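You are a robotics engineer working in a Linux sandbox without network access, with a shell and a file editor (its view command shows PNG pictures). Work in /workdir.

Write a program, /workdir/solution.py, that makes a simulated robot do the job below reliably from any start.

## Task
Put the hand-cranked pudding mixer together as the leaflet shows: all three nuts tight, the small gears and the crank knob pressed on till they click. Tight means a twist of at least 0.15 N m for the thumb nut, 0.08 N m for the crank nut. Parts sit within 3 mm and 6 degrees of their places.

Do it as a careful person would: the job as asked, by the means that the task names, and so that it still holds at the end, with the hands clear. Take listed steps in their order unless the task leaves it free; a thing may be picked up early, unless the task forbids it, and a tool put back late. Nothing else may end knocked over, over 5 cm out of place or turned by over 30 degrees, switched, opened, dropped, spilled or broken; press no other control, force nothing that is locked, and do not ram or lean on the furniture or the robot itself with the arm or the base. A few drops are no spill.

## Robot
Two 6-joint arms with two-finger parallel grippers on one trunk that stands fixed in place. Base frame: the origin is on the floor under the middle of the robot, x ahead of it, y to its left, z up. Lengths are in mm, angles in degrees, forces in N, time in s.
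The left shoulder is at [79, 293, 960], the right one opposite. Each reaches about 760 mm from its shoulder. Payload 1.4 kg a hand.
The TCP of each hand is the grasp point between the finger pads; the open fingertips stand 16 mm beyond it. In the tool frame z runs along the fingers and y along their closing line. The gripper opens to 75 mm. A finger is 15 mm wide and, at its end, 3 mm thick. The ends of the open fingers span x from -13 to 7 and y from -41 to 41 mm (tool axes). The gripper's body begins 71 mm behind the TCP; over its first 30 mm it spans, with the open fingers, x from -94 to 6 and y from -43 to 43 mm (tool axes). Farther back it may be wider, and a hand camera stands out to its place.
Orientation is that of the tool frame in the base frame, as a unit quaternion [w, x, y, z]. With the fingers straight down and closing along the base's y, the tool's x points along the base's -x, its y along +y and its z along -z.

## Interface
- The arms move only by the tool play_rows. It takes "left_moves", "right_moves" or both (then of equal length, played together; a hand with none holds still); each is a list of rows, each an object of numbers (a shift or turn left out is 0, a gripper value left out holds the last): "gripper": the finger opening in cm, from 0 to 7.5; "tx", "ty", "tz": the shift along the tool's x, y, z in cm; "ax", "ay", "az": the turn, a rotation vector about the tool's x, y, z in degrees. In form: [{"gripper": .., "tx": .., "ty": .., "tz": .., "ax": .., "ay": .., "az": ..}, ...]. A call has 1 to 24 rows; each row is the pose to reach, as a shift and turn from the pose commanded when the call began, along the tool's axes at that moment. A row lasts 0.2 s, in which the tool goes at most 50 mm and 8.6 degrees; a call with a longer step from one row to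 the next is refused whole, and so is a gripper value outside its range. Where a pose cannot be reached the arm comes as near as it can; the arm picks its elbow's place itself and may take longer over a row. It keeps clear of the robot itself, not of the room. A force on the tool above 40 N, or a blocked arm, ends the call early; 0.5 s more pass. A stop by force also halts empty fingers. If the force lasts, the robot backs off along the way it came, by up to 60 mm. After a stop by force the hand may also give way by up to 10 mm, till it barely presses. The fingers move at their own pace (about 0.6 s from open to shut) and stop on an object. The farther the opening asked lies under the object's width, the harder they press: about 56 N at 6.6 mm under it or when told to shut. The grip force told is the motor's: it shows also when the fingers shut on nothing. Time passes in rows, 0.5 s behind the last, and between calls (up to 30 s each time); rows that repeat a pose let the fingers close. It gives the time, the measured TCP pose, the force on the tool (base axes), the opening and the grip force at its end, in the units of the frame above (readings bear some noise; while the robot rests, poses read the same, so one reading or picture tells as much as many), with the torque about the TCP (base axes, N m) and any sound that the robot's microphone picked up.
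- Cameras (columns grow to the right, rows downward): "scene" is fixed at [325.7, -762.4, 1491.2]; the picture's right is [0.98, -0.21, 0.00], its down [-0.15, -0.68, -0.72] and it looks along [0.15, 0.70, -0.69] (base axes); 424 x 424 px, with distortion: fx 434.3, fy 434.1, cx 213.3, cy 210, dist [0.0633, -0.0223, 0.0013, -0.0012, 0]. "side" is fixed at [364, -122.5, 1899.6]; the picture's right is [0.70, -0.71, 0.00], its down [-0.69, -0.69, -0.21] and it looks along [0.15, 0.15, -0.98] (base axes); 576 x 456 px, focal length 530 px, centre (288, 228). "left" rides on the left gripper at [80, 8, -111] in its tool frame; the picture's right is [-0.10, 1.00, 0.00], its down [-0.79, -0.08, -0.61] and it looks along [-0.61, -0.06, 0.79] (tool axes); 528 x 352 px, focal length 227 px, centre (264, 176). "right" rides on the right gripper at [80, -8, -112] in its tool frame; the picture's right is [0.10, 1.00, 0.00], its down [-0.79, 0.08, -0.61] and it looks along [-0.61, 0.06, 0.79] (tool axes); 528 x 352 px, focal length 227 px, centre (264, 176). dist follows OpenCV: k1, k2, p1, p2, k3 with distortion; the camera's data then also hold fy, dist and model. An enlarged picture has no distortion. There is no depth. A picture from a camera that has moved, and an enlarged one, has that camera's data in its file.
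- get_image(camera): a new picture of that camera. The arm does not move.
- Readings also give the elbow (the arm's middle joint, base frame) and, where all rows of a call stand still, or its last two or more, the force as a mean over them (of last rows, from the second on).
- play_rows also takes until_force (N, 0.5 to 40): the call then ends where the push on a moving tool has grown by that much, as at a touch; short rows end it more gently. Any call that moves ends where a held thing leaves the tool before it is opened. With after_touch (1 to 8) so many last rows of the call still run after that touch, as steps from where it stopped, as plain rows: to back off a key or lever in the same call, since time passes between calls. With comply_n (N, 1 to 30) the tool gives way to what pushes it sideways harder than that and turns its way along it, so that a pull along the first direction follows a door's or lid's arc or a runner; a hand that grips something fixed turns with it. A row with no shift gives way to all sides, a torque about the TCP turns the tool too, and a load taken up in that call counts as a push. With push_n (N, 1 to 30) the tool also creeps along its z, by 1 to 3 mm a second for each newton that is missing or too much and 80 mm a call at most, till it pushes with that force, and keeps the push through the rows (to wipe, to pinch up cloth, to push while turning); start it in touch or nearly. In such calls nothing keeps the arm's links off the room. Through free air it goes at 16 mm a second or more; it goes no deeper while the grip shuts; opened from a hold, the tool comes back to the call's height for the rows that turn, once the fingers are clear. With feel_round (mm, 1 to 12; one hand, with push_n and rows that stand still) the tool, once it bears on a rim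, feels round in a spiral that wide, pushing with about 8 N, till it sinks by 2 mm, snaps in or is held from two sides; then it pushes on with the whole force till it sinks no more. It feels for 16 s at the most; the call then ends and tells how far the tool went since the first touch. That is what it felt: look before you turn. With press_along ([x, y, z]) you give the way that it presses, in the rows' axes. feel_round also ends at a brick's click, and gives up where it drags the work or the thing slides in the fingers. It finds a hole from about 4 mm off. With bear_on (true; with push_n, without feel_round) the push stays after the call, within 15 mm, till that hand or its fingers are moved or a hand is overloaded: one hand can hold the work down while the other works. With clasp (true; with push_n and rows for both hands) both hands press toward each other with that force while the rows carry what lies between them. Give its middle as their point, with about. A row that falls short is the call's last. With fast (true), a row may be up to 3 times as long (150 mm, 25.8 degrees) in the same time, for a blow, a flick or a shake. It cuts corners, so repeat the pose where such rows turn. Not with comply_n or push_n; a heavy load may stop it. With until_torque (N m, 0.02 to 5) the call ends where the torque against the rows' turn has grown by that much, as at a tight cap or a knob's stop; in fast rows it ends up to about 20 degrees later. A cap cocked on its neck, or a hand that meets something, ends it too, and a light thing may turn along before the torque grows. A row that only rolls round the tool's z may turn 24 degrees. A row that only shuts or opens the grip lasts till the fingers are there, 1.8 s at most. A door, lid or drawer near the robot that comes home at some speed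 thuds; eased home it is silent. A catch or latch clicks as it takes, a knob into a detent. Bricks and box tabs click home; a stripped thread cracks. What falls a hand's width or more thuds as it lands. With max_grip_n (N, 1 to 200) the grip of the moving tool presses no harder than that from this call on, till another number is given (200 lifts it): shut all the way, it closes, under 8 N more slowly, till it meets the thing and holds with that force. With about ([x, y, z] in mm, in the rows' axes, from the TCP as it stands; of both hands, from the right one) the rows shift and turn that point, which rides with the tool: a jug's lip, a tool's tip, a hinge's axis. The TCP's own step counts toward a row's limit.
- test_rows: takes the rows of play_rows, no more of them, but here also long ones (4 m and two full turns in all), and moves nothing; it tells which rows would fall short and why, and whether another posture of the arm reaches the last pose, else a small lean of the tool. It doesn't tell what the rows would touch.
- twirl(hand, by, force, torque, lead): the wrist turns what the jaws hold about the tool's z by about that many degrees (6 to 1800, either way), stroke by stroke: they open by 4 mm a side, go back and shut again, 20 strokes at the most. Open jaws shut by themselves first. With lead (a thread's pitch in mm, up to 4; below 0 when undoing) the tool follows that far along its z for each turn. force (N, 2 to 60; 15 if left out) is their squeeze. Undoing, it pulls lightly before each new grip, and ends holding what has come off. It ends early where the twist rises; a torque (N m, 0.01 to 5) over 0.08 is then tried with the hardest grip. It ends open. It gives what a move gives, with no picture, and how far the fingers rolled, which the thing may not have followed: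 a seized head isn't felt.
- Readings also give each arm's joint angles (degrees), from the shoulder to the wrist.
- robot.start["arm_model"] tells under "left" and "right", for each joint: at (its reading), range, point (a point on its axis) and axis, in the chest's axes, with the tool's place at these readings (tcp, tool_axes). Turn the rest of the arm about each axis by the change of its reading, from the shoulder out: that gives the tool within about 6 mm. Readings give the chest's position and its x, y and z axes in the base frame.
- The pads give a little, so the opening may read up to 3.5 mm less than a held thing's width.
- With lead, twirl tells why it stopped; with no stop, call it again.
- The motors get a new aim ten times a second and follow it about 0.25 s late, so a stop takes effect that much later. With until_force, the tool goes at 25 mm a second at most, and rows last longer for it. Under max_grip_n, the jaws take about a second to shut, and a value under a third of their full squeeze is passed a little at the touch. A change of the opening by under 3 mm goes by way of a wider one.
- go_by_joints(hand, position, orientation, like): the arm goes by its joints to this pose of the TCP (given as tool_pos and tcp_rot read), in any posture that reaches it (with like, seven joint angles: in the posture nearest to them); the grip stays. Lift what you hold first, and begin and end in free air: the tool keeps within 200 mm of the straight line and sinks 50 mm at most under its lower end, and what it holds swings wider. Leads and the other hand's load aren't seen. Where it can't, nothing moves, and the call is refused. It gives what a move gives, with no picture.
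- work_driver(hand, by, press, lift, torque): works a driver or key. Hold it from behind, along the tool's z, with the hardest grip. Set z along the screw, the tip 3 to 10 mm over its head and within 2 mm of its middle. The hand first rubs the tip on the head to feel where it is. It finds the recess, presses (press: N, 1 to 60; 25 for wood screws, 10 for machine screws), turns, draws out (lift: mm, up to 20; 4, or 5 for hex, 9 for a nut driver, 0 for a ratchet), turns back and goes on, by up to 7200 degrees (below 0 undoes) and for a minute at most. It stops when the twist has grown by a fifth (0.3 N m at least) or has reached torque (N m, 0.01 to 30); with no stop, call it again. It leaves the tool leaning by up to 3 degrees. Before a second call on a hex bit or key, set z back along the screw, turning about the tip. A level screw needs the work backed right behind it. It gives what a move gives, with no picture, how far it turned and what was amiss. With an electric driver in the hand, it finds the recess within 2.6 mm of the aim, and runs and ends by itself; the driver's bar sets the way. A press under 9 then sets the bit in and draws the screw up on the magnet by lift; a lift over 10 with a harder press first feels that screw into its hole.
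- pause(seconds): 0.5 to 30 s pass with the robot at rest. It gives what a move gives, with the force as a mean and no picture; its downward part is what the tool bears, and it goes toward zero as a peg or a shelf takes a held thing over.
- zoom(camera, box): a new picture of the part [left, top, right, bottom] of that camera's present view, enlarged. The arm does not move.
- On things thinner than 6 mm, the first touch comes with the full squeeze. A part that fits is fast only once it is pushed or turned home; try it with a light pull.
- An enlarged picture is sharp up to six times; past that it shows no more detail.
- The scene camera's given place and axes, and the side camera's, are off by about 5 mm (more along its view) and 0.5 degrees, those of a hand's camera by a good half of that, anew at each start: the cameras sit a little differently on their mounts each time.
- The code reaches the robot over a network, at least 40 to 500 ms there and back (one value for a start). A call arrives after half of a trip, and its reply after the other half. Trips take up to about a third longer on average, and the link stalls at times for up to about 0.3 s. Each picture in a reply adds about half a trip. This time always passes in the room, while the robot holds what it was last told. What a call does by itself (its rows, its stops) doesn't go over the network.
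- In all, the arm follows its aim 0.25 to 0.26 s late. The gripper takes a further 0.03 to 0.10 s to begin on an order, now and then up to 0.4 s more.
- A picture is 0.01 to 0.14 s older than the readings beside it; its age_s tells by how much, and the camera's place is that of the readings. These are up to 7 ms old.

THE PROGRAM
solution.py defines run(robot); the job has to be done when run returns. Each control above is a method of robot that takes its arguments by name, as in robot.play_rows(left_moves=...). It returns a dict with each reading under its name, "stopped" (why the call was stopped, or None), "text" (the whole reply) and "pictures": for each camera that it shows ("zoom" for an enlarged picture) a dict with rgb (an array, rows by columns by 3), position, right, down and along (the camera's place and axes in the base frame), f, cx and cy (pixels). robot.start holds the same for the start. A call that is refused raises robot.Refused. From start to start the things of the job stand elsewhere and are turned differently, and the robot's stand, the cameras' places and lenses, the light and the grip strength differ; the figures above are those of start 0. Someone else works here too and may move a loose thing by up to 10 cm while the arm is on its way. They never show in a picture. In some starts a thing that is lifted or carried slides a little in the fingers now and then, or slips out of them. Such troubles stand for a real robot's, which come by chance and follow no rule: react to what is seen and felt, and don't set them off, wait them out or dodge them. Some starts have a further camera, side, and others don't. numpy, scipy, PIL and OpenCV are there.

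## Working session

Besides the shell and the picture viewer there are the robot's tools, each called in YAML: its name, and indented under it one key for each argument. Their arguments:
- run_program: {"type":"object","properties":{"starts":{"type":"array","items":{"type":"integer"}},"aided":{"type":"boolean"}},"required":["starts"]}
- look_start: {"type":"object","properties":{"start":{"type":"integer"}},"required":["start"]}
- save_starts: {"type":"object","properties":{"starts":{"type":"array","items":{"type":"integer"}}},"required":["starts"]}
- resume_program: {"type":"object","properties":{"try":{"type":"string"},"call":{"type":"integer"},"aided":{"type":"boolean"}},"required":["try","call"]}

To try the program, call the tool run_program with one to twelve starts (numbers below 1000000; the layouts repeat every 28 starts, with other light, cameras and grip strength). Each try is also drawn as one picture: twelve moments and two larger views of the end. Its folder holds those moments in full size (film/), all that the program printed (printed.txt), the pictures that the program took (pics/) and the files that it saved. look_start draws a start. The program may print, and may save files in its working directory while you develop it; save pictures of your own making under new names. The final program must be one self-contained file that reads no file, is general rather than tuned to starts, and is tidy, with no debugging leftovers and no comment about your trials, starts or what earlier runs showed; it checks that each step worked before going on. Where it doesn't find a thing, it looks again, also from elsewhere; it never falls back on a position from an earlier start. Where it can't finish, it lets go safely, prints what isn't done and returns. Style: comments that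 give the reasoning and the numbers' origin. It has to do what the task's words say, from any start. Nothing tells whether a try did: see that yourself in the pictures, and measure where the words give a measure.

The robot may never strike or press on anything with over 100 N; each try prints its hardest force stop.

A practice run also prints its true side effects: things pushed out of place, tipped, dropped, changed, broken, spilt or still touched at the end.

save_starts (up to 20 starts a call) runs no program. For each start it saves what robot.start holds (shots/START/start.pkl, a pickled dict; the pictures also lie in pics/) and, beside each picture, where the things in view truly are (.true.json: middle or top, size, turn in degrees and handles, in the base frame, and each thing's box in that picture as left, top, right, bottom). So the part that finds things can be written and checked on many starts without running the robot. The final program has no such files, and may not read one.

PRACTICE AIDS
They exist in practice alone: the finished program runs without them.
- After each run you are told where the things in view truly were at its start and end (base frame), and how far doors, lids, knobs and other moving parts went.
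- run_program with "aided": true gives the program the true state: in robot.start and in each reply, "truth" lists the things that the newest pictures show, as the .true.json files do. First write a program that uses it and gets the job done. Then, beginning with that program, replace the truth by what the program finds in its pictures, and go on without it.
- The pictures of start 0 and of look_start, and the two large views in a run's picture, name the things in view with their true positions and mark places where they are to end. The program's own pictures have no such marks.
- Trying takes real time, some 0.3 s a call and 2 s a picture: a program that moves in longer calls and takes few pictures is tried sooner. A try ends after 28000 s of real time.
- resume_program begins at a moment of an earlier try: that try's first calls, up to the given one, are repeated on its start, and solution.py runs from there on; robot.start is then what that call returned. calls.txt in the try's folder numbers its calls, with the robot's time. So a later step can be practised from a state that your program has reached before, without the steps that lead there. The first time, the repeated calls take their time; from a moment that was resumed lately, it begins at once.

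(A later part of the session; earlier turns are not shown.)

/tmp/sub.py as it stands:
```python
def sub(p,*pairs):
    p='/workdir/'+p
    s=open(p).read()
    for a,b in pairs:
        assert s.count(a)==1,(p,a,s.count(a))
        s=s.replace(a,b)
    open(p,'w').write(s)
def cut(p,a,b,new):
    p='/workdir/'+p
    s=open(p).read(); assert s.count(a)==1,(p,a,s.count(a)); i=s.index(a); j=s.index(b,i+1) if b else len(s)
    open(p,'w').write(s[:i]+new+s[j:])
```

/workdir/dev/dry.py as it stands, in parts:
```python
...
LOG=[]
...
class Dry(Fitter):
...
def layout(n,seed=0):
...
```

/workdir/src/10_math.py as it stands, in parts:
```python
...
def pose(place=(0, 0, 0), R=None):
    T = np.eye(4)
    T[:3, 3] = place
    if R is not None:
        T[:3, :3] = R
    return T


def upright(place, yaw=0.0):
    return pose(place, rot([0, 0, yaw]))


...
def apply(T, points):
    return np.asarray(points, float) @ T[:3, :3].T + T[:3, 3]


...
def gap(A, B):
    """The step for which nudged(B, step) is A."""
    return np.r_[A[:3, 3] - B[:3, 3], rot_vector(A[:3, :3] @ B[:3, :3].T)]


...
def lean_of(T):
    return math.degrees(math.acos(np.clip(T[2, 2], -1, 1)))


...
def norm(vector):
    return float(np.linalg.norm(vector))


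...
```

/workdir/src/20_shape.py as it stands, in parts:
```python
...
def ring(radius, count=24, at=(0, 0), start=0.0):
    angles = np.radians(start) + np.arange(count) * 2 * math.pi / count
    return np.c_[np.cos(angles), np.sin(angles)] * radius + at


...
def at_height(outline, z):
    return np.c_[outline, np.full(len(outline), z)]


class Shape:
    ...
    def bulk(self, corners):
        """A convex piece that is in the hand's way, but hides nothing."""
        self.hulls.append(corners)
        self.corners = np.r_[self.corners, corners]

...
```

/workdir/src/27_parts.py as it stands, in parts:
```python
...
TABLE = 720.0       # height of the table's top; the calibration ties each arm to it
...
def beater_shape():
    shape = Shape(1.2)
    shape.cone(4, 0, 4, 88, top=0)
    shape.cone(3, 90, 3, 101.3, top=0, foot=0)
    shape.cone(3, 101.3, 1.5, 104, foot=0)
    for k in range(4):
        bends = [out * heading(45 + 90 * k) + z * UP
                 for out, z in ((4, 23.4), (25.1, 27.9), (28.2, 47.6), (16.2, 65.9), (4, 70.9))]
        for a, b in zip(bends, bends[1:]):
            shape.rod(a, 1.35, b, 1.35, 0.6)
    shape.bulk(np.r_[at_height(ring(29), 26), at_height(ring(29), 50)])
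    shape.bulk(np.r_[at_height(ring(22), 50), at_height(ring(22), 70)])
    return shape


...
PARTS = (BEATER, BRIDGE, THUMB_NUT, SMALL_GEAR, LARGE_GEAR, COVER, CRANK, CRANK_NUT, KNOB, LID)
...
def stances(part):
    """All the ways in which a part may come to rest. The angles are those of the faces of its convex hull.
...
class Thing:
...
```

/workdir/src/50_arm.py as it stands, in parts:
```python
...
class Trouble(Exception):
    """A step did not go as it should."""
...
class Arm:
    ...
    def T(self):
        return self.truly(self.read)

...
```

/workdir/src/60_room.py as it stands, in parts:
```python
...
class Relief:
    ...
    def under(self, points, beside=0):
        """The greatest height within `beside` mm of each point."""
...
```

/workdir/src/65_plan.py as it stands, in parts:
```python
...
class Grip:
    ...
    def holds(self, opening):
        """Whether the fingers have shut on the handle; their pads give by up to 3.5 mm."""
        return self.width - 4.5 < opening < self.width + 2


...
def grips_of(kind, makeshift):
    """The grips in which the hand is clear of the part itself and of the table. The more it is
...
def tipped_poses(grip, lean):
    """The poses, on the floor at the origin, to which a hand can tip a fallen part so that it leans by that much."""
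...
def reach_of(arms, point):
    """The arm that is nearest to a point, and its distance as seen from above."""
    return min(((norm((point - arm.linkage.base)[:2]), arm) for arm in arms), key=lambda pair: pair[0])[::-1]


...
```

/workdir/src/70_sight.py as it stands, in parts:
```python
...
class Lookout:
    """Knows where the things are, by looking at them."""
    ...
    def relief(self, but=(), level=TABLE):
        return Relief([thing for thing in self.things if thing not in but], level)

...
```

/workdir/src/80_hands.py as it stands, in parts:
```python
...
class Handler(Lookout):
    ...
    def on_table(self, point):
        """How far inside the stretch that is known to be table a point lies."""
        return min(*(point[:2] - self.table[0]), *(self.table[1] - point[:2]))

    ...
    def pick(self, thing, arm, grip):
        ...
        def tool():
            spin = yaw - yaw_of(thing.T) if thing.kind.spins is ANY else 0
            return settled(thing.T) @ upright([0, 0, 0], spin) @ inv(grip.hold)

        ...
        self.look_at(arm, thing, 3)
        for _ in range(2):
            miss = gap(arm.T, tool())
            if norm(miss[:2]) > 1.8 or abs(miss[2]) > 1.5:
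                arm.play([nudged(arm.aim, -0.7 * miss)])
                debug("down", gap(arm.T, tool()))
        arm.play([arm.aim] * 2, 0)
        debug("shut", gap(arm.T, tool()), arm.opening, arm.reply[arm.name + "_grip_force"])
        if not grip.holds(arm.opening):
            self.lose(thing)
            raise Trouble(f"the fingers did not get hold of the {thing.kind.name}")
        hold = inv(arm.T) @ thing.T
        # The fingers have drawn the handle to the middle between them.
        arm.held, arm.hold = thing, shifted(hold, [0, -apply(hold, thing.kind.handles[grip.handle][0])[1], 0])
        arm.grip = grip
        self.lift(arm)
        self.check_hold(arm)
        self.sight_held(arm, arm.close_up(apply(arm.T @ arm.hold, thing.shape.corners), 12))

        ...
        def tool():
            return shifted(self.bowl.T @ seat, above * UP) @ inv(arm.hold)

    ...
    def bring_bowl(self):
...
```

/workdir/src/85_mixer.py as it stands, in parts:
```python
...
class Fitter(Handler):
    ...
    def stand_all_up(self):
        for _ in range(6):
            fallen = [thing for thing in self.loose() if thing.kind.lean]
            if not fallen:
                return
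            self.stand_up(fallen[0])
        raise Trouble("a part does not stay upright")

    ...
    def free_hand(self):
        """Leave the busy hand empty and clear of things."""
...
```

View /tmp/a.png

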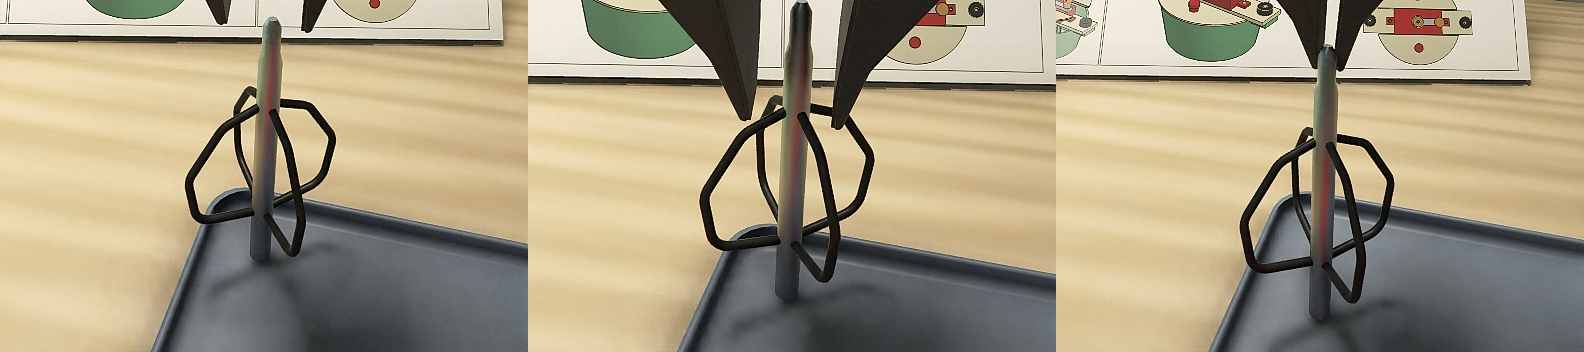

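```bash
cd /workdir; cat > /tmp/t2.py <<'E'
exec(open('/workdir/dev/pics.py').read())
for p in PARTS:
    for k in stances(p)[1:]:
        g=grips_of(k,False); gm=grips_of(k,True)
        print(p.name,k.lean,'h',round(k.height,1),'ext',round(k.extent,1),'low',k.shape.corners[:,2].min().round(1),'handle',k.handles[0][0],'tilts',sorted({(x.tilt) for x in g}), len(g), len(gm))
        if k.lean<180:
            for way in (1,-1):
                gs=[x for x in g if np.sign(x.hold[1,1])==way]
                print('     way',way,[(x.tilt,[l for l in k.release if tipped_poses(x,l)]) for x in gs if any(tipped_poses(x,l) for l in k.release)])
E
OMP_NUM_THREADS=1 python3 /tmp/t2.py; cat dev/truth.py dev/lib.py
```

```text
beater 84 h 50.3 ext 52.0 low -9.9 handle [ 0.    0.   19.77] tilts [-45, -40, -35, -30, -20, -10, 0, 10, 38, 45, 50, 53, 56, 60] 14 14
     way 1 [(-10, [0]), (-20, [0]), (-30, [0]), (-35, [0]), (-40, [0]), (-45, [0])]
     way -1 [(38, [0]), (45, [0]), (50, [0]), (53, [0]), (56, [0]), (60, [0])]
beater 108 h 54.5 ext 50.3 low -8.1 handle [0.   0.   4.61] tilts [50, 53, 56] 3 3
     way 1 []
     way -1 [(50, [0]), (53, [0]), (56, [0])]
thumb nut 90 h 28.2 ext 15.8 low 0.4 handle [0.   0.   9.29] tilts [-45, -40, -35, -30, -20, -10, 0, 10, 20, 30, 38, 45, 50, 53, 56] 30 30
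     way 1 [(0, [20]), (-10, [10, 20]), (-20, [0, 10, 20]), (-30, [0, 10, 20]), (-35, [0, 10, 20]), (-40, [0, 10, 20]), (-45, [0, 10, 20])]
     way -1 [(10, [20]), (20, [10, 20]), (30, [0, 10, 20]), (38, [0, 10, 20]), (45, [0, 10, 20]), (50, [0, 10, 20]), (53, [0, 10, 20]), (56, [0, 10, 20])]
thumb nut 180 h 15.0 ext 13.9 low 0.0 handle [0.  0.  2.5] tilts [-40, -35, -30, -20, -10, 0, 10, 20, 30, 38, 45, 50, 53] 312 624
small gear 90 h 26.8 ext 15.9 low 0.0 handle [0.   0.   8.42] tilts [-45, -40, -35, -30, -20, -10, 0, 10, 20, 30, 38, 45, 50, 53, 56] 30 30
     way 1 [(0, [20]), (-10, [10, 20]), (-20, [0, 10, 20]), (-30, [0, 10, 20]), (-35, [0, 10, 20]), (-40, [0, 10, 20]), (-45, [0, 10, 20])]
     way -1 [(10, [20]), (20, [10, 20]), (30, [0, 10, 20]), (38, [0, 10, 20]), (45, [0, 10, 20]), (50, [0, 10, 20]), (53, [0, 10, 20]), (56, [0, 10, 20])]
small gear 180 h 17.0 ext 13.5 low -0.0 handle [0. 0. 6.] tilts [-45, -40, -35, -30, -20, -10, 0, 10, 20, 30, 38, 45, 50, 53, 56] 360 720
large gear 90 h 49.1 ext 28.8 low 1.7 handle [ 0.    0.   20.39] tilts [-45, -40, -35, -30, -20, -10, 0, 10, 20, 30, 38, 45, 50, 53, 56, 60] 32 32
     way 1 [(0, [30]), (10, [30]), (-10, [15, 30]), (-20, [0, 15, 30]), (-30, [0, 15, 30]), (-35, [0, 15, 30]), (-40, [0, 15, 30]), (-45, [0, 15, 30])]
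     way -1 [(0, [30]), (10, [30]), (20, [15, 30]), (30, [0, 15, 30]), (38, [0, 15, 30]), (45, [0, 15, 30]), (50, [0, 15, 30]), (53, [0, 15, 30]), (56, [0, 15, 30]), (60, [0, 15, 30])]
large gear 128 h 46.0 ext 25.8 low 0.9 handle [ 0.    0.   18.65] tilts [-45, -40, -35, -30, -20, -10, 0, 10, 20, 30, 38, 45, 50, 53, 56, 60] 32 32
     way 1 [(-10, [45]), (-20, [45]), (-30, [30, 45]), (-35, [30, 45]), (-40, [15, 30, 45]), (-45, [15, 30, 45])]
     way -1 [(20, [45]), (30, [45]), (38, [30, 45]), (45, [30, 45]), (50, [15, 30, 45]), (53, [15, 30, 45]), (56, [15, 30, 45]), (60, [15, 30, 45])]
large gear 180 h 34.0 ext 23.7 low 1.3 handle [ 0.  0. 23.] tilts [-45, -40, -35, -30, -20, -10, 0, 10, 20, 30, 38, 45, 50, 53, 56, 60] 384 768
crank arm 167 h 24.9 ext 37.5 low 0.0 handle [0.   0.   2.69] tilts [-40, -35, -30, -20, -10, 0, 10, 20, 30, 38, 45, 50, 53] 26 26
     way 1 [(-20, [75]), (-30, [75]), (-35, [60, 75]), (-40, [60, 75])]
     way -1 [(30, [75]), (38, [75]), (45, [60, 75]), (50, [60, 75]), (53, [60, 75])]
crank arm 90 h 29.2 ext 38.5 low -0.0 handle [0.   0.   3.47] tilts [-40, -35, -30, -20, -10, 0, 38, 45, 50, 53] 10 10
     way 1 [(-10, [10]), (-20, [0, 10]), (-30, [0, 10]), (-35, [0, 10]), (-40, [0, 10])]
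     way -1 [(38, [0, 10]), (45, [0, 10]), (50, [0, 10]), (53, [0, 10])]
crank arm 90 h 29.2 ext 38.5 low -0.0 handle [0.   0.   3.47] tilts [-40, -35, -30, -20, -10, 0, 38, 45, 50, 53] 10 10
     way 1 [(-10, [10]), (-20, [0, 10]), (-30, [0, 10]), (-35, [0, 10]), (-40, [0, 10])]
     way -1 [(38, [0, 10]), (45, [0, 10]), (50, [0, 10]), (53, [0, 10])]
crank nut 90 h 24.1 ext 13.5 low 0.4 handle [0.   0.   7.25] tilts [-45, -40, -35, -30, -20, -10, 0, 10, 20, 30, 38, 45, 50, 53, 56] 30 30
     way 1 [(0, [20]), (-10, [10, 20]), (-20, [0, 10, 20]), (-30, [0, 10, 20]), (-35, [0, 10, 20]), (-40, [0, 10, 20]), (-45, [0, 10, 20])]
     way -1 [(10, [20]), (20, [10, 20]), (30, [0, 10, 20]), (38, [0, 10, 20]), (45, [0, 10, 20]), (50, [0, 10, 20]), (53, [0, 10, 20]), (56, [0, 10, 20])]
crank nut 180 h 13.0 ext 11.9 low 0.0 handle [0.  0.  2.5] tilts [-40, -35, -30, -20, -10, 0, 10, 20, 30, 38, 45, 50, 53] 312 624
crank knob 82 h 25.1 ext 20.2 low -0.0 handle [0.   0.   7.52] tilts [-45, -40, -35, -30, -20, -10, 0, 10, 20, 30, 38, 45, 50, 53, 56] 30 30
     way 1 [(0, [8]), (-10, [0, 8]), (-20, [0, 8]), (-30, [0, 8]), (-35, [0, 8]), (-40, [0, 8]), (-45, [0, 8])]
     way -1 [(10, [8]), (20, [0, 8]), (30, [0, 8]), (38, [0, 8]), (45, [0, 8]), (50, [0, 8]), (53, [0, 8]), (56, [0, 8])]
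crank knob 180 h 36.0 ext 12.0 low -0.0 handle [0. 0. 5.] tilts [-45, -40, -35, -30, -20, -10, 0, 10, 20, 30, 38, 45, 50, 53, 56] 360 720
NAMES={'mixer bowl':BOWL,'wire beater':BEATER,'gear bridge':BRIDGE,'large gear':LARGE_GEAR,'gear cover':COVER,'crank arm':CRANK,'splash lid':LID,'small gear':SMALL_GEAR,'thumb nut':THUMB_NUT,'crank nut':CRANK_NUT,'crank knob':KNOB,'grey lid tray':TRAY,'grey gear tray':TRAY}
def true_thing(t,off=(0,0,0)):
    k=NAMES[t['name']]; c={CRANK:[22,0,0],LID:[0,64,0]}.get(k,[0,0,0])
    return Thing(k,upright([*(np.array(t['centre'])+off)[:2],t['foot_top_z'][0]],t['yaw'])@pose(-np.array(c,float)))
import glob, pickle, json, sys, os
_src=''.join(open(f).read() for f in sorted(glob.glob('/workdir/src/*.py')))
exec(compile(_src,'src','exec'))
from PIL import Image, ImageDraw
sys.path.insert(0,'/workdir/dev')
from mont import mont
def draw(view,items,up=1,things=(),gain=1.0):
    im=np.clip(view.rgb*float(gain),0,255).astype(np.uint8)
    im=cv2.resize(im,None,fx=up,fy=up,interpolation=cv2.INTER_CUBIC)
    for k,(shape,T) in enumerate(items):
        p,t,w=view.outline(shape,T,list(things)+[i for j,i in enumerate(items) if j!=k])
        if len(p)==0: continue
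        for u in (view.pixels(apply(T,p))+.5)*up-.5:
            cv2.circle(im,(int(round(u[0]*16)),int(round(u[1]*16))),8*(up>1)+4,[(255,0,255),(255,255,0),(0,255,255)][k%3],-1,cv2.LINE_AA,4)
    return im
def quat_pose(p,q): return pose(p,Rotation.from_quat([q[1],q[2],q[3],q[0]]).as_matrix())
def topview(view,T,z,ext,res,gain=1.):
    xs=np.arange(ext[0],ext[1],res); ys=np.arange(ext[3],ext[2],-res)
    X,Y=np.meshgrid(xs,ys); P=apply(T,np.stack([X,Y,0*X+z],-1))
    return np.clip(sample(view.rgb,view.pixels(P))*float(gain),0,255).astype(np.uint8)
```

```bash
cd /workdir; cat > /tmp/e.py <<'E'
exec(open('/tmp/sub.py').read())
sub('src/27_parts.py',("    shape.bulk(np.r_[at_height(ring(22), 50), at_height(ring(22), 70)])","    shape.bulk(np.r_[at_height(ring(22), 50), at_height(ring(17.5), 66), at_height(ring(5), 70)])"))
sub('src/80_hands.py',("""        if not grip.holds(arm.opening):
            self.lose(thing)
            raise Trouble(f"the fingers did not get hold of the {thing.kind.name}")
""","""        if not grip.holds(arm.opening) or gap(arm.T, tool())[2] > 6:
            self.lose(thing)
            raise Trouble(f"the fingers did not get hold of the {thing.kind.name}")
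"""))
E
python3 /tmp/e.py
cat > dev/dryfall.py <<'E'
"""dryfall.py first last: planning of standing fallen parts up"""
import sys; A=sys.argv; sys.argv=['x']
exec(open('/workdir/dev/dry.py').read().split("if __name__")[0])
_d=debug
def debug(*a):
    if a and a[0]=='STAND': LOG.append(' '.join(map(str,a)))
    else: _d(*a)
def lose(s,thing): s.gone=thing; Lookout.lose(s,thing)
def examine(s,part,point):
    th=s.gone; P=th.T@th.kind.stance; lean=lean_of(P)
    k=min(stances(part),key=lambda k:abs(k.lean-lean)*(1 if k.lean else .6))
    p=point.copy(); p[2]=s.relief().under(p)
    yaw=math.degrees(math.atan2(P[1,2],P[0,2])) if 0<k.lean<180 else 0
    low=apply(th.T,th.kind.shape.corners)[:,2].min()-p[2]
    LOG.append(f'   released at lean {lean:.0f} low {low:.1f} -> {k.lean}')
    s.things.append(Thing(k,upright(p,yaw)@pose(-k.middle))); return True
Dry.lose=lose; Dry.examine=examine
ALL=[k for p in PARTS for k in stances(p)[1:]]
for n in range(int(A[1]),int(A[2])+1):
    L=layout(n); rng=np.random.default_rng(n)
    try: L.bring_bowl()
    except Trouble as e: print(n,'bowl',e); continue
    for k in [ALL[(n*4+j)%len(ALL)] for j in range(4)]:
        LOG.clear(); t0=time.time()
        th=[t for t in L.things if t.kind is k.part][0]; L.things.remove(th); rel=L.relief()
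        for _ in range(3000):
            p=th.T[:3,3]+(L.bowl.T[:3,3]-th.T[:3,3])*rng.uniform(0,1)+rng.normal(0,35,3); p[2]=rel.under(p); T=upright(p,rng.uniform(0,360))
            if p[2]<TABLE+5 and L.on_table(p)>15 and np.ptp(rel.under(apply(T,k.points),2))<.5: break
        f=Thing(k,T); L.things.append(f); res='ok'
        for tr in range(3):
            try: L.stand_all_up(); res='ok'; break
            except Trouble as e:
                res='FAIL '+str(e)+' in '+'/'.join(f.name for f in traceback.extract_tb(e.__traceback__)[2:]); LOG.append(res)
                try:
                    L.free_hand()
                    if L.workplace is None: L.bring_bowl()
                except Trouble as e: LOG.append('   then '+str(e))
        print(n,k.name,k.lean,p.round(),'r',round(reach_of(L.arms,p)[1]),'bowl',round(norm((p-L.bowl.T[:3,3])[:2])),res[:4],round(time.time()-t0),'s',flush=True)
        for l in LOG: print('      ',l)
        for t in [t for t in L.things if t.kind.lean]: L.things.remove(t); L.things.append(th)
        for a in L.arms: a.held=None
E
(OMP_NUM_THREADS=1 timeout 500 python3 dev/dryfall.py 0 4 > /tmp/d0.txt 2>&1 &  OMP_NUM_THREADS=1 timeout 500 python3 dev/dryfall.py 5 9 > /tmp/d1.txt 2>&1; wait); cat /tmp/d0.txt /tmp/d1.txt | cut -c1-170
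```

```text
0 beater 84 [ 621. -144.  720.] r 583 bowl 337 ok 1 s
       STAND beater 84 [ 621. -144.  720.] right 30 0 10.5 [ 609. -355.  799.]
          released at lean 0 low -2.0 -> 0
0 beater 108 [ 507. -112.  720.] r 485 bowl 281 ok 1 s
       STAND beater 108 [ 507. -112.  720.] right 45 0 4.9 [ 471. -139.  805.]
          released at lean 0 low -2.0 -> 0
0 thumb nut 90 [413.  19. 720.] r 451 bowl 171 ok 1 s
       STAND thumb nut 90 [413.  19. 720.] left -40 0 7.1 [483. -20. 729.]
          released at lean 0 low -2.0 -> 0
0 thumb nut 180 [565.  52. 720.] r 563 bowl 136 ok 11 s
       STAND thumb nut 180 [565.  52. 720.] right 53 90 18.5 [560.  37. 734.]
          released at lean 90 low -2.0 -> 90
       ASIDE thumb nut [560.  38. 720.] right 50 0 7.3 [421.  41. 720.] 60
       ASIDE thumb nut [421.  41. 720.] left -10 0 4.9 [421.   1. 720.] 60
       ASIDE thumb nut [421.   1. 720.] left 0 0 4.4 [421. -39. 720.] 45
       ASIDE thumb nut [421. -39. 720.] right 20 0 2.8 [ 421. -281.  720.] -60
       STAND thumb nut 90 [ 421. -281.  720.] right -30 10 4.7 [ 483. -320.  728.]
          released at lean 10 low -2.0 -> 0
       FAIL a part does not stay upright in 
1 small gear 90 [346. -23. 720.] r 399 bowl 164 ok 10 s
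       FAIL no hand can take the small gear in stand_up/ways_to_take
       WORKPLACE 2.5 [413.  67. 721.] [413. 127. 721.] 75 ['crank nut']
       ASIDE crank nut [336. 192. 720.] left 0 0 1.0 [480. 300. 724.] -80
       ASIDE small gear [346. -23. 720.] left -10 0 5.5 [339. -62. 720.] 70
       ASIDE small gear [339. -62. 720.] left 0 0 2.1 [380. -62. 720.] 85
       ASIDE small gear [380. -62. 720.] left 0 0 0.5 [342. -62. 720.] 130
       STAND small gear 90 [342. -62. 720.] right -20 20 5.4 [398. -49. 726.]
          released at lean 20 low -2.0 -> 0
1 small gear 180 [364. -81. 720.] r 375 bowl 213 ok 3 s
       STAND small gear 180 [364. -81. 720.] right -35 90 3.4 [ 398. -130.  733.]
          released at lean 90 low -2.0 -> 90
       STAND small gear 90 [ 396. -131.  720.] right -20 20 4.5 [ 418. -149.  726.]
          released at lean 20 low -2.0 -> 0
1 large gear 90 [484.  31. 720.] r 502 bowl 145 FAIL 8 s
       FAIL no hand can take the large gear in stand_up/ways_to_take
       WORKPLACE 13.1 [413. 127. 722.] [413. 157. 722.] 45 []
       FAIL no hand can take the large gear in stand_up/ways_to_take
       WORKPLACE 12.4 [413. 157. 723.] [413. 157. 723.] 45 []
       FAIL no hand can take the large gear in stand_up/ways_to_take
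       WORKPLACE 12.4 [413. 157. 724.] [413. 157. 724.] 45 []
1 large gear 128 [623. -39. 720.] r 620 bowl 287 ok 2 s
       STAND large gear 128 [623. -39. 720.] right 56 30 7.1 [ 356. -196.  740.]
          released at lean 30 low -2.0 -> 0
2 large gear 180 [ 639. -206.  720.] r 586 bowl 347 ok 3 s
       STAND large gear 180 [ 639. -206.  720.] right 56 75 7.4 [ 420. -362.  752.]
          released at lean 75 low -2.0 -> 90
       STAND large gear 90 [ 420. -372.  720.] right -10 30 4.6 [ 446. -385.  724.]
          released at lean 30 low -2.0 -> 0
2 crank arm 167 [ 553. -425.  720.] r 509 bowl 500 ok 4 s
       STAND crank arm 167 [ 553. -425.  720.] right 50 75 10.2 [ 355. -403.  735.]
          released at lean 75 low -2.0 -> 90
       ASIDE beater [ 322. -326.  724.] right 30 0 4.0 [340. 180. 720.] -11
       STAND crank arm 90 [ 328. -407.  720.] right 45 0 4.7 [ 315. -402.  735.]
          released at lean 0 low -2.0 -> 0
2 crank arm 90 [ 365. -105.  724.] r 362 bowl 207 ok 10 s
       FAIL no hand can take the crank arm in stand_up/ways_to_take
       WORKPLACE 3.4 [409.  54. 721.] [399.  99. 721.] -120 ['beater']
       ASIDE beater [340. 180. 720.] left 0 0 1.1 [280. 520. 720.] 64
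       ASIDE crank arm [ 365. -105.  724.] right 0 0 0.8 [ 385. -247.  724.] -54
       ASIDE crank arm [ 385. -247.  724.] right 0 0 0.9 [ 408. -301.  724.] -84
       STAND crank arm 90 [ 408. -301.  724.] right 38 10 7.1 [ 369. -384.  735.]
          released at lean 10 low -2.0 -> 0
2 crank arm 90 [ 350. -159.  724.] r 322 bowl 263 ok 1 s
       STAND crank arm 90 [ 350. -159.  724.] right 45 0 5.8 [ 355. -382.  735.]
          released at lean 0 low -2.0 -> 0
3 crank nut 90 [330. 239. 720.] r 277 bowl 200 ok 1 s
       STAND crank nut 90 [330. 239. 720.] left -30 10 4.6 [331. 618. 727.]
          released at lean 10 low -2.0 -> 0
3 crank nut 180 [294. 366. 720.] r 243 bowl 331 ok 5 s
       STAND crank nut 180 [294. 366. 720.] left -40 90 7.8 [328. 614. 732.]
          released at lean 90 low -2.0 -> 90
       ASIDE crank nut [329. 616. 720.] left 0 0 0.7 [301. 599. 720.] -45
       STAND crank nut 90 [301. 599. 720.] left -30 10 4.0 [355. 615. 727.]
          released at lean 10 low -2.0 -> 0
3 crank knob 82 [334. 139. 720.] r 318 bowl 112 ok 2 s
       ASIDE crank knob [334. 139. 720.] right 0 0 21.8 [281. 112. 720.] -84
       FAIL the right arm has no clear way to [281. 113. 756.] in stand_up/set_aside/put_down/set_down/go/way_to
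          then the right arm has no clear way to [282. 113. 756.]
Traceback (most recent call last):
  File "/workdir/dev/dryfall.py", line 25, in <module>
    th=[t for t in L.things if t.kind is k.part][0]; L.things.remove(th); rel=L.relief()
       ~~~~~~~~~~~~~~~~~~~~~~~~~~~~~~~~~~~~~~~~~^^^
IndexError: list index out of range
5 small gear 90 [378. -12. 724.] r 429 bowl 197 ok 7 s
       FAIL no hand can take the small gear in stand_up/ways_to_take
       WORKPLACE 3.6 [420. 133. 721.] [430. 178. 721.] -120 ['crank knob']
       ASIDE crank knob [400. 288. 720.] left 0 0 1.0 [340. 380. 724.] 18
       ASIDE small gear [378. -12. 724.] left 0 0 0.4 [338. -18. 724.] -45
       STAND small gear 90 [338. -18. 724.] right -20 20 4.5 [ 460. -175.  730.]
          released at lean 20 low -2.0 -> 0
5 small gear 180 [335. 117. 720.] r 330 bowl 155 ok 13 s
       FAIL no hand can take the small gear in stand_up/ways_to_take
       WORKPLACE 4.2 [430. 178. 722.] [460. 208. 722.] -105 []
       STAND small gear 180 [335. 117. 720.] left -35 90 5.5 [378. 110. 733.]
          released at lean 90 low -2.0 -> 90
       ASIDE small gear [376. 109. 720.] left -10 0 2.5 [339.  -2. 724.] 60
       ASIDE small gear [339.  -2. 724.] left 0 0 0.5 [342. -42. 724.] 135
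       STAND small gear 90 [342. -42. 724.] right -20 20 4.9 [ 378. -289.  726.]
          released at lean 20 low -2.0 -> 0
5 large gear 90 [382. 428. 724.] r 346 bowl 233 ok 1 s
       STAND large gear 90 [382. 428. 724.] left 20 30 6.8 [348. 130. 724.]
          released at lean 30 low -2.0 -> 0
5 large gear 128 [342. 157. 720.] r 316 bowl 129 ok 4 s
       ASIDE large gear [342. 157. 720.] right -10 0 6.0 [280.  77. 720.] 88
       STAND large gear 128 [280.  77. 720.] left 45 45 8.1 [320. 133. 738.]
          released at lean 45 low -2.0 -> 0
6 large gear 180 [363. 486. 720.] r 356 bowl 431 ok 4 s
       STAND large gear 180 [363. 486. 720.] left -35 90 6.3 [453. 539. 744.]
          released at lean 90 low -2.0 -> 90
       ASIDE large gear [444. 534. 720.] left 0 0 0.6 [405. 531. 720.] 120
       STAND large gear 90 [405. 531. 720.] left -10 30 4.9 [466. 535. 724.]
          released at lean 30 low -2.0 -> 0
6 crank arm 167 [ 480. -210.  720.] r 429 bowl 276 ok 5 s
       ASIDE crank arm [ 480. -210.  720.] right 0 0 1.9 [ 455. -219.  720.] -76
       STAND crank arm 167 [ 455. -219.  720.] right 45 75 12.4 [ 415. -222.  735.]
          released at lean 75 low -2.0 -> 90
       ASIDE crank arm [ 388. -226.  720.] right 0 0 4.5 [ 408. -217.  720.] -75
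       STAND crank arm 90 [ 408. -217.  720.] right -35 0 4.6 [ 438. -245.  735.]
          released at lean 0 low -2.0 -> 0
6 crank arm 90 [ 389. -206.  720.] r 342 bowl 279 ok 4 s
       ASIDE beater [ 431. -142.  720.] left 30 0 3.7 [380. 520. 720.] -27
       STAND crank arm 90 [ 389. -206.  720.] right -30 10 5.4 [ 457. -236.  735.]
          released at lean 10 low -2.0 -> 0
6 crank arm 90 [ 437. -196.  720.] r 391 bowl 261 ok 3 s
       ASIDE crank arm [ 437. -196.  720.] right 0 0 0.7 [ 415. -212.  720.] -73
       STAND crank arm 90 [ 415. -212.  720.] right 38 10 5.8 [ 440. -242.  735.]
          released at lean 10 low -2.0 -> 0
7 crank nut 90 [407. 180. 720.] r 367 bowl 128 ok 1 s
       STAND crank nut 90 [407. 180. 720.] left -20 20 13.0 [539. 535. 726.]
          released at lean 20 low -2.0 -> 0
7 crank nut 180 [561. 496. 720.] r 538 bowl 448 ok 4 s
       STAND crank nut 180 [561. 496. 720.] left 45 90 12.3 [513. 547. 732.]
          released at lean 90 low -2.0 -> 90
       ASIDE crank nut [514. 546. 720.] left 0 0 2.7 [381. 599. 720.] -60
       STAND crank nut 90 [381. 599. 720.] left 30 20 9.1 [515. 545. 726.]
          released at lean 20 low -2.0 -> 0
7 crank knob 82 [356. 540. 720.] r 381 bowl 489 ok 1 s
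       STAND crank knob 82 [356. 540. 720.] left -20 8 3.7 [438. 571. 744.]
          released at lean 8 low -2.0 -> 0
7 crank knob 180 [366. 498. 720.] r 364 bowl 446 ok 3 s
       STAND crank knob 180 [366. 498. 720.] left 53 82 9.4 [430. 542. 734.]
          released at lean 82 low -2.0 -> 82
       STAND crank knob 82 [434. 535. 720.] left -20 8 7.3 [565. 160. 744.]
          released at lean 8 low -2.0 -> 0
8 beater 84 [ 551. -221.  724.] r 497 bowl 328 ok 4 s
       ASIDE beater [ 551. -221.  724.] right 10 0 2.1 [ 373. -151.  724.] 103
       ASIDE beater [ 373. -151.  724.] right 10 0 1.8 [ 374. -246.  724.] -62
       STAND beater 84 [ 374. -246.  724.] right -10 0 7.0 [591.  -2. 799.]
          released at lean 0 low -2.0 -> 0
8 beater 108 [281. -64. 720.] r 323 bowl 272 ok 7 s
       FAIL no hand can take the beater in stand_up/ways_to_take
       WORKPLACE 3.5 [408.  74. 721.] [438. 104. 721.] -120 []
       FAIL no hand can take the beater in stand_up/ways_to_take
       WORKPLACE 7.5 [438. 104. 722.] [468. 134. 722.] -120 []
       ASIDE beater [281. -64. 720.] right -10 0 1.6 [402. -59. 720.] -40
       STAND beater 108 [402. -59. 720.] right -35 0 12.7 [ 620. -465.  805.]
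          released at lean 0 low -2.0 -> 0
8 thumb nut 90 [379.  18. 720.] r 426 bowl 146 ok 4 s
       ASIDE thumb nut [379.  18. 720.] right 53 0 7.5 [321.  21. 720.] 57
       ASIDE thumb nut [321.  21. 720.] left 0 0 0.9 [321.  61. 720.] 42
       STAND thumb nut 90 [321.  61. 720.] left 30 20 14.6 [326. 142. 727.]
          released at lean 20 low -2.0 -> 0
8 thumb nut 180 [451.  11. 720.] r 486 bowl 124 ok 26 s
       STAND thumb nut 180 [451.  11. 720.] right -35 90 4.9 [329.  35. 734.]
          released at lean 90 low -2.0 -> 90
       ASIDE thumb nut [329.  36. 720.] left 0 0 2.9 [321.   1. 720.] 45
       ASIDE thumb nut [321.   1. 720.] left 0 0 1.0 [321.  41. 720.] 45
       ASIDE thumb nut [321.  41. 720.] right 30 0 3.9 [321.   1. 720.] 45
       ASIDE thumb nut [321.   1. 720.] right 20 0 2.4 [281.   1. 720.] 60
       ASIDE thumb nut [281.   1. 720.] right 0 0 0.4 [281. -39. 720.] 45
       FAIL a part does not stay upright in 
       ASIDE thumb nut [281. -39. 720.] right 0 0 0.7 [319. -39. 720.] 135
       ASIDE thumb nut [319. -39. 720.] left 0 0 0.2 [319.   1. 720.] 135
       ASIDE thumb nut [319.   1. 720.] left 0 0 0.7 [321.  41. 720.] 45
       ASIDE thumb nut [321.  41. 720.] left 10 0 3.8 [301.   1. 720.] 45
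       ASIDE thumb nut [301.   1. 720.] left 10 0 4.0 [301.  41. 720.] 45
       ASIDE thumb nut [301.  41. 720.] left 10 0 3.8 [301.   1. 720.] 45
       FAIL a part does not stay upright in 
       ASIDE thumb nut [301.   1. 720.] right 10 0 5.2 [301. -39. 720.] 45
       ASIDE thumb nut [301. -39. 720.] left 10 0 2.6 [339. -39. 720.] 135
       STAND thumb nut 90 [339. -39. 720.] right -20 20 4.2 [396. -24. 727.]
          released at lean 20 low -2.0 -> 0
9 small gear 90 [465. 194. 720.] r 418 bowl 146 ok 3 s
       ASIDE small gear [465. 194. 720.] left -10 0 1.6 [479. 278. 720.] 69
       STAND small gear 90 [479. 278. 720.] left -35 10 4.7 [481. 326. 726.]
          released at lean 10 low -2.0 -> 0
9 small gear 180 [ 389. -255.  724.] r 332 bowl 339 ok 5 s
       STAND small gear 180 [ 389. -255.  724.] right 50 90 4.7 [ 342. -210.  737.]
          released at lean 90 low -2.0 -> 90
       ASIDE small gear [ 344. -211.  724.] right 0 0 0.8 [ 361. -242.  724.] 105
       STAND small gear 90 [ 361. -242.  724.] right 30 20 5.4 [ 349. -341.  726.]
          released at lean 20 low -2.0 -> 0
9 large gear 90 [324. 604. 720.] r 403 bowl 522 ok 1 s
       STAND large gear 90 [324. 604. 720.] left -10 30 4.7 [381. 641. 724.]
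          released at lean 30 low -2.0 -> 0
9 large gear 128 [342. 649. 720.] r 449 bowl 566 ok 5 s
       ASIDE large gear [342. 649. 720.] left 0 0 0.7 [323. 618. 720.] 139
       ASIDE large gear [322. 618. 720.] left 0 0 1.0 [283. 618. 720.] 139
       ASIDE large gear [282. 618. 720.] left 0 0 1.2 [317. 622. 720.] -41
       STAND large gear 128 [317. 622. 720.] left -30 45 6.6 [383. 643. 738.]
          released at lean 45 low -2.0 -> 0
```

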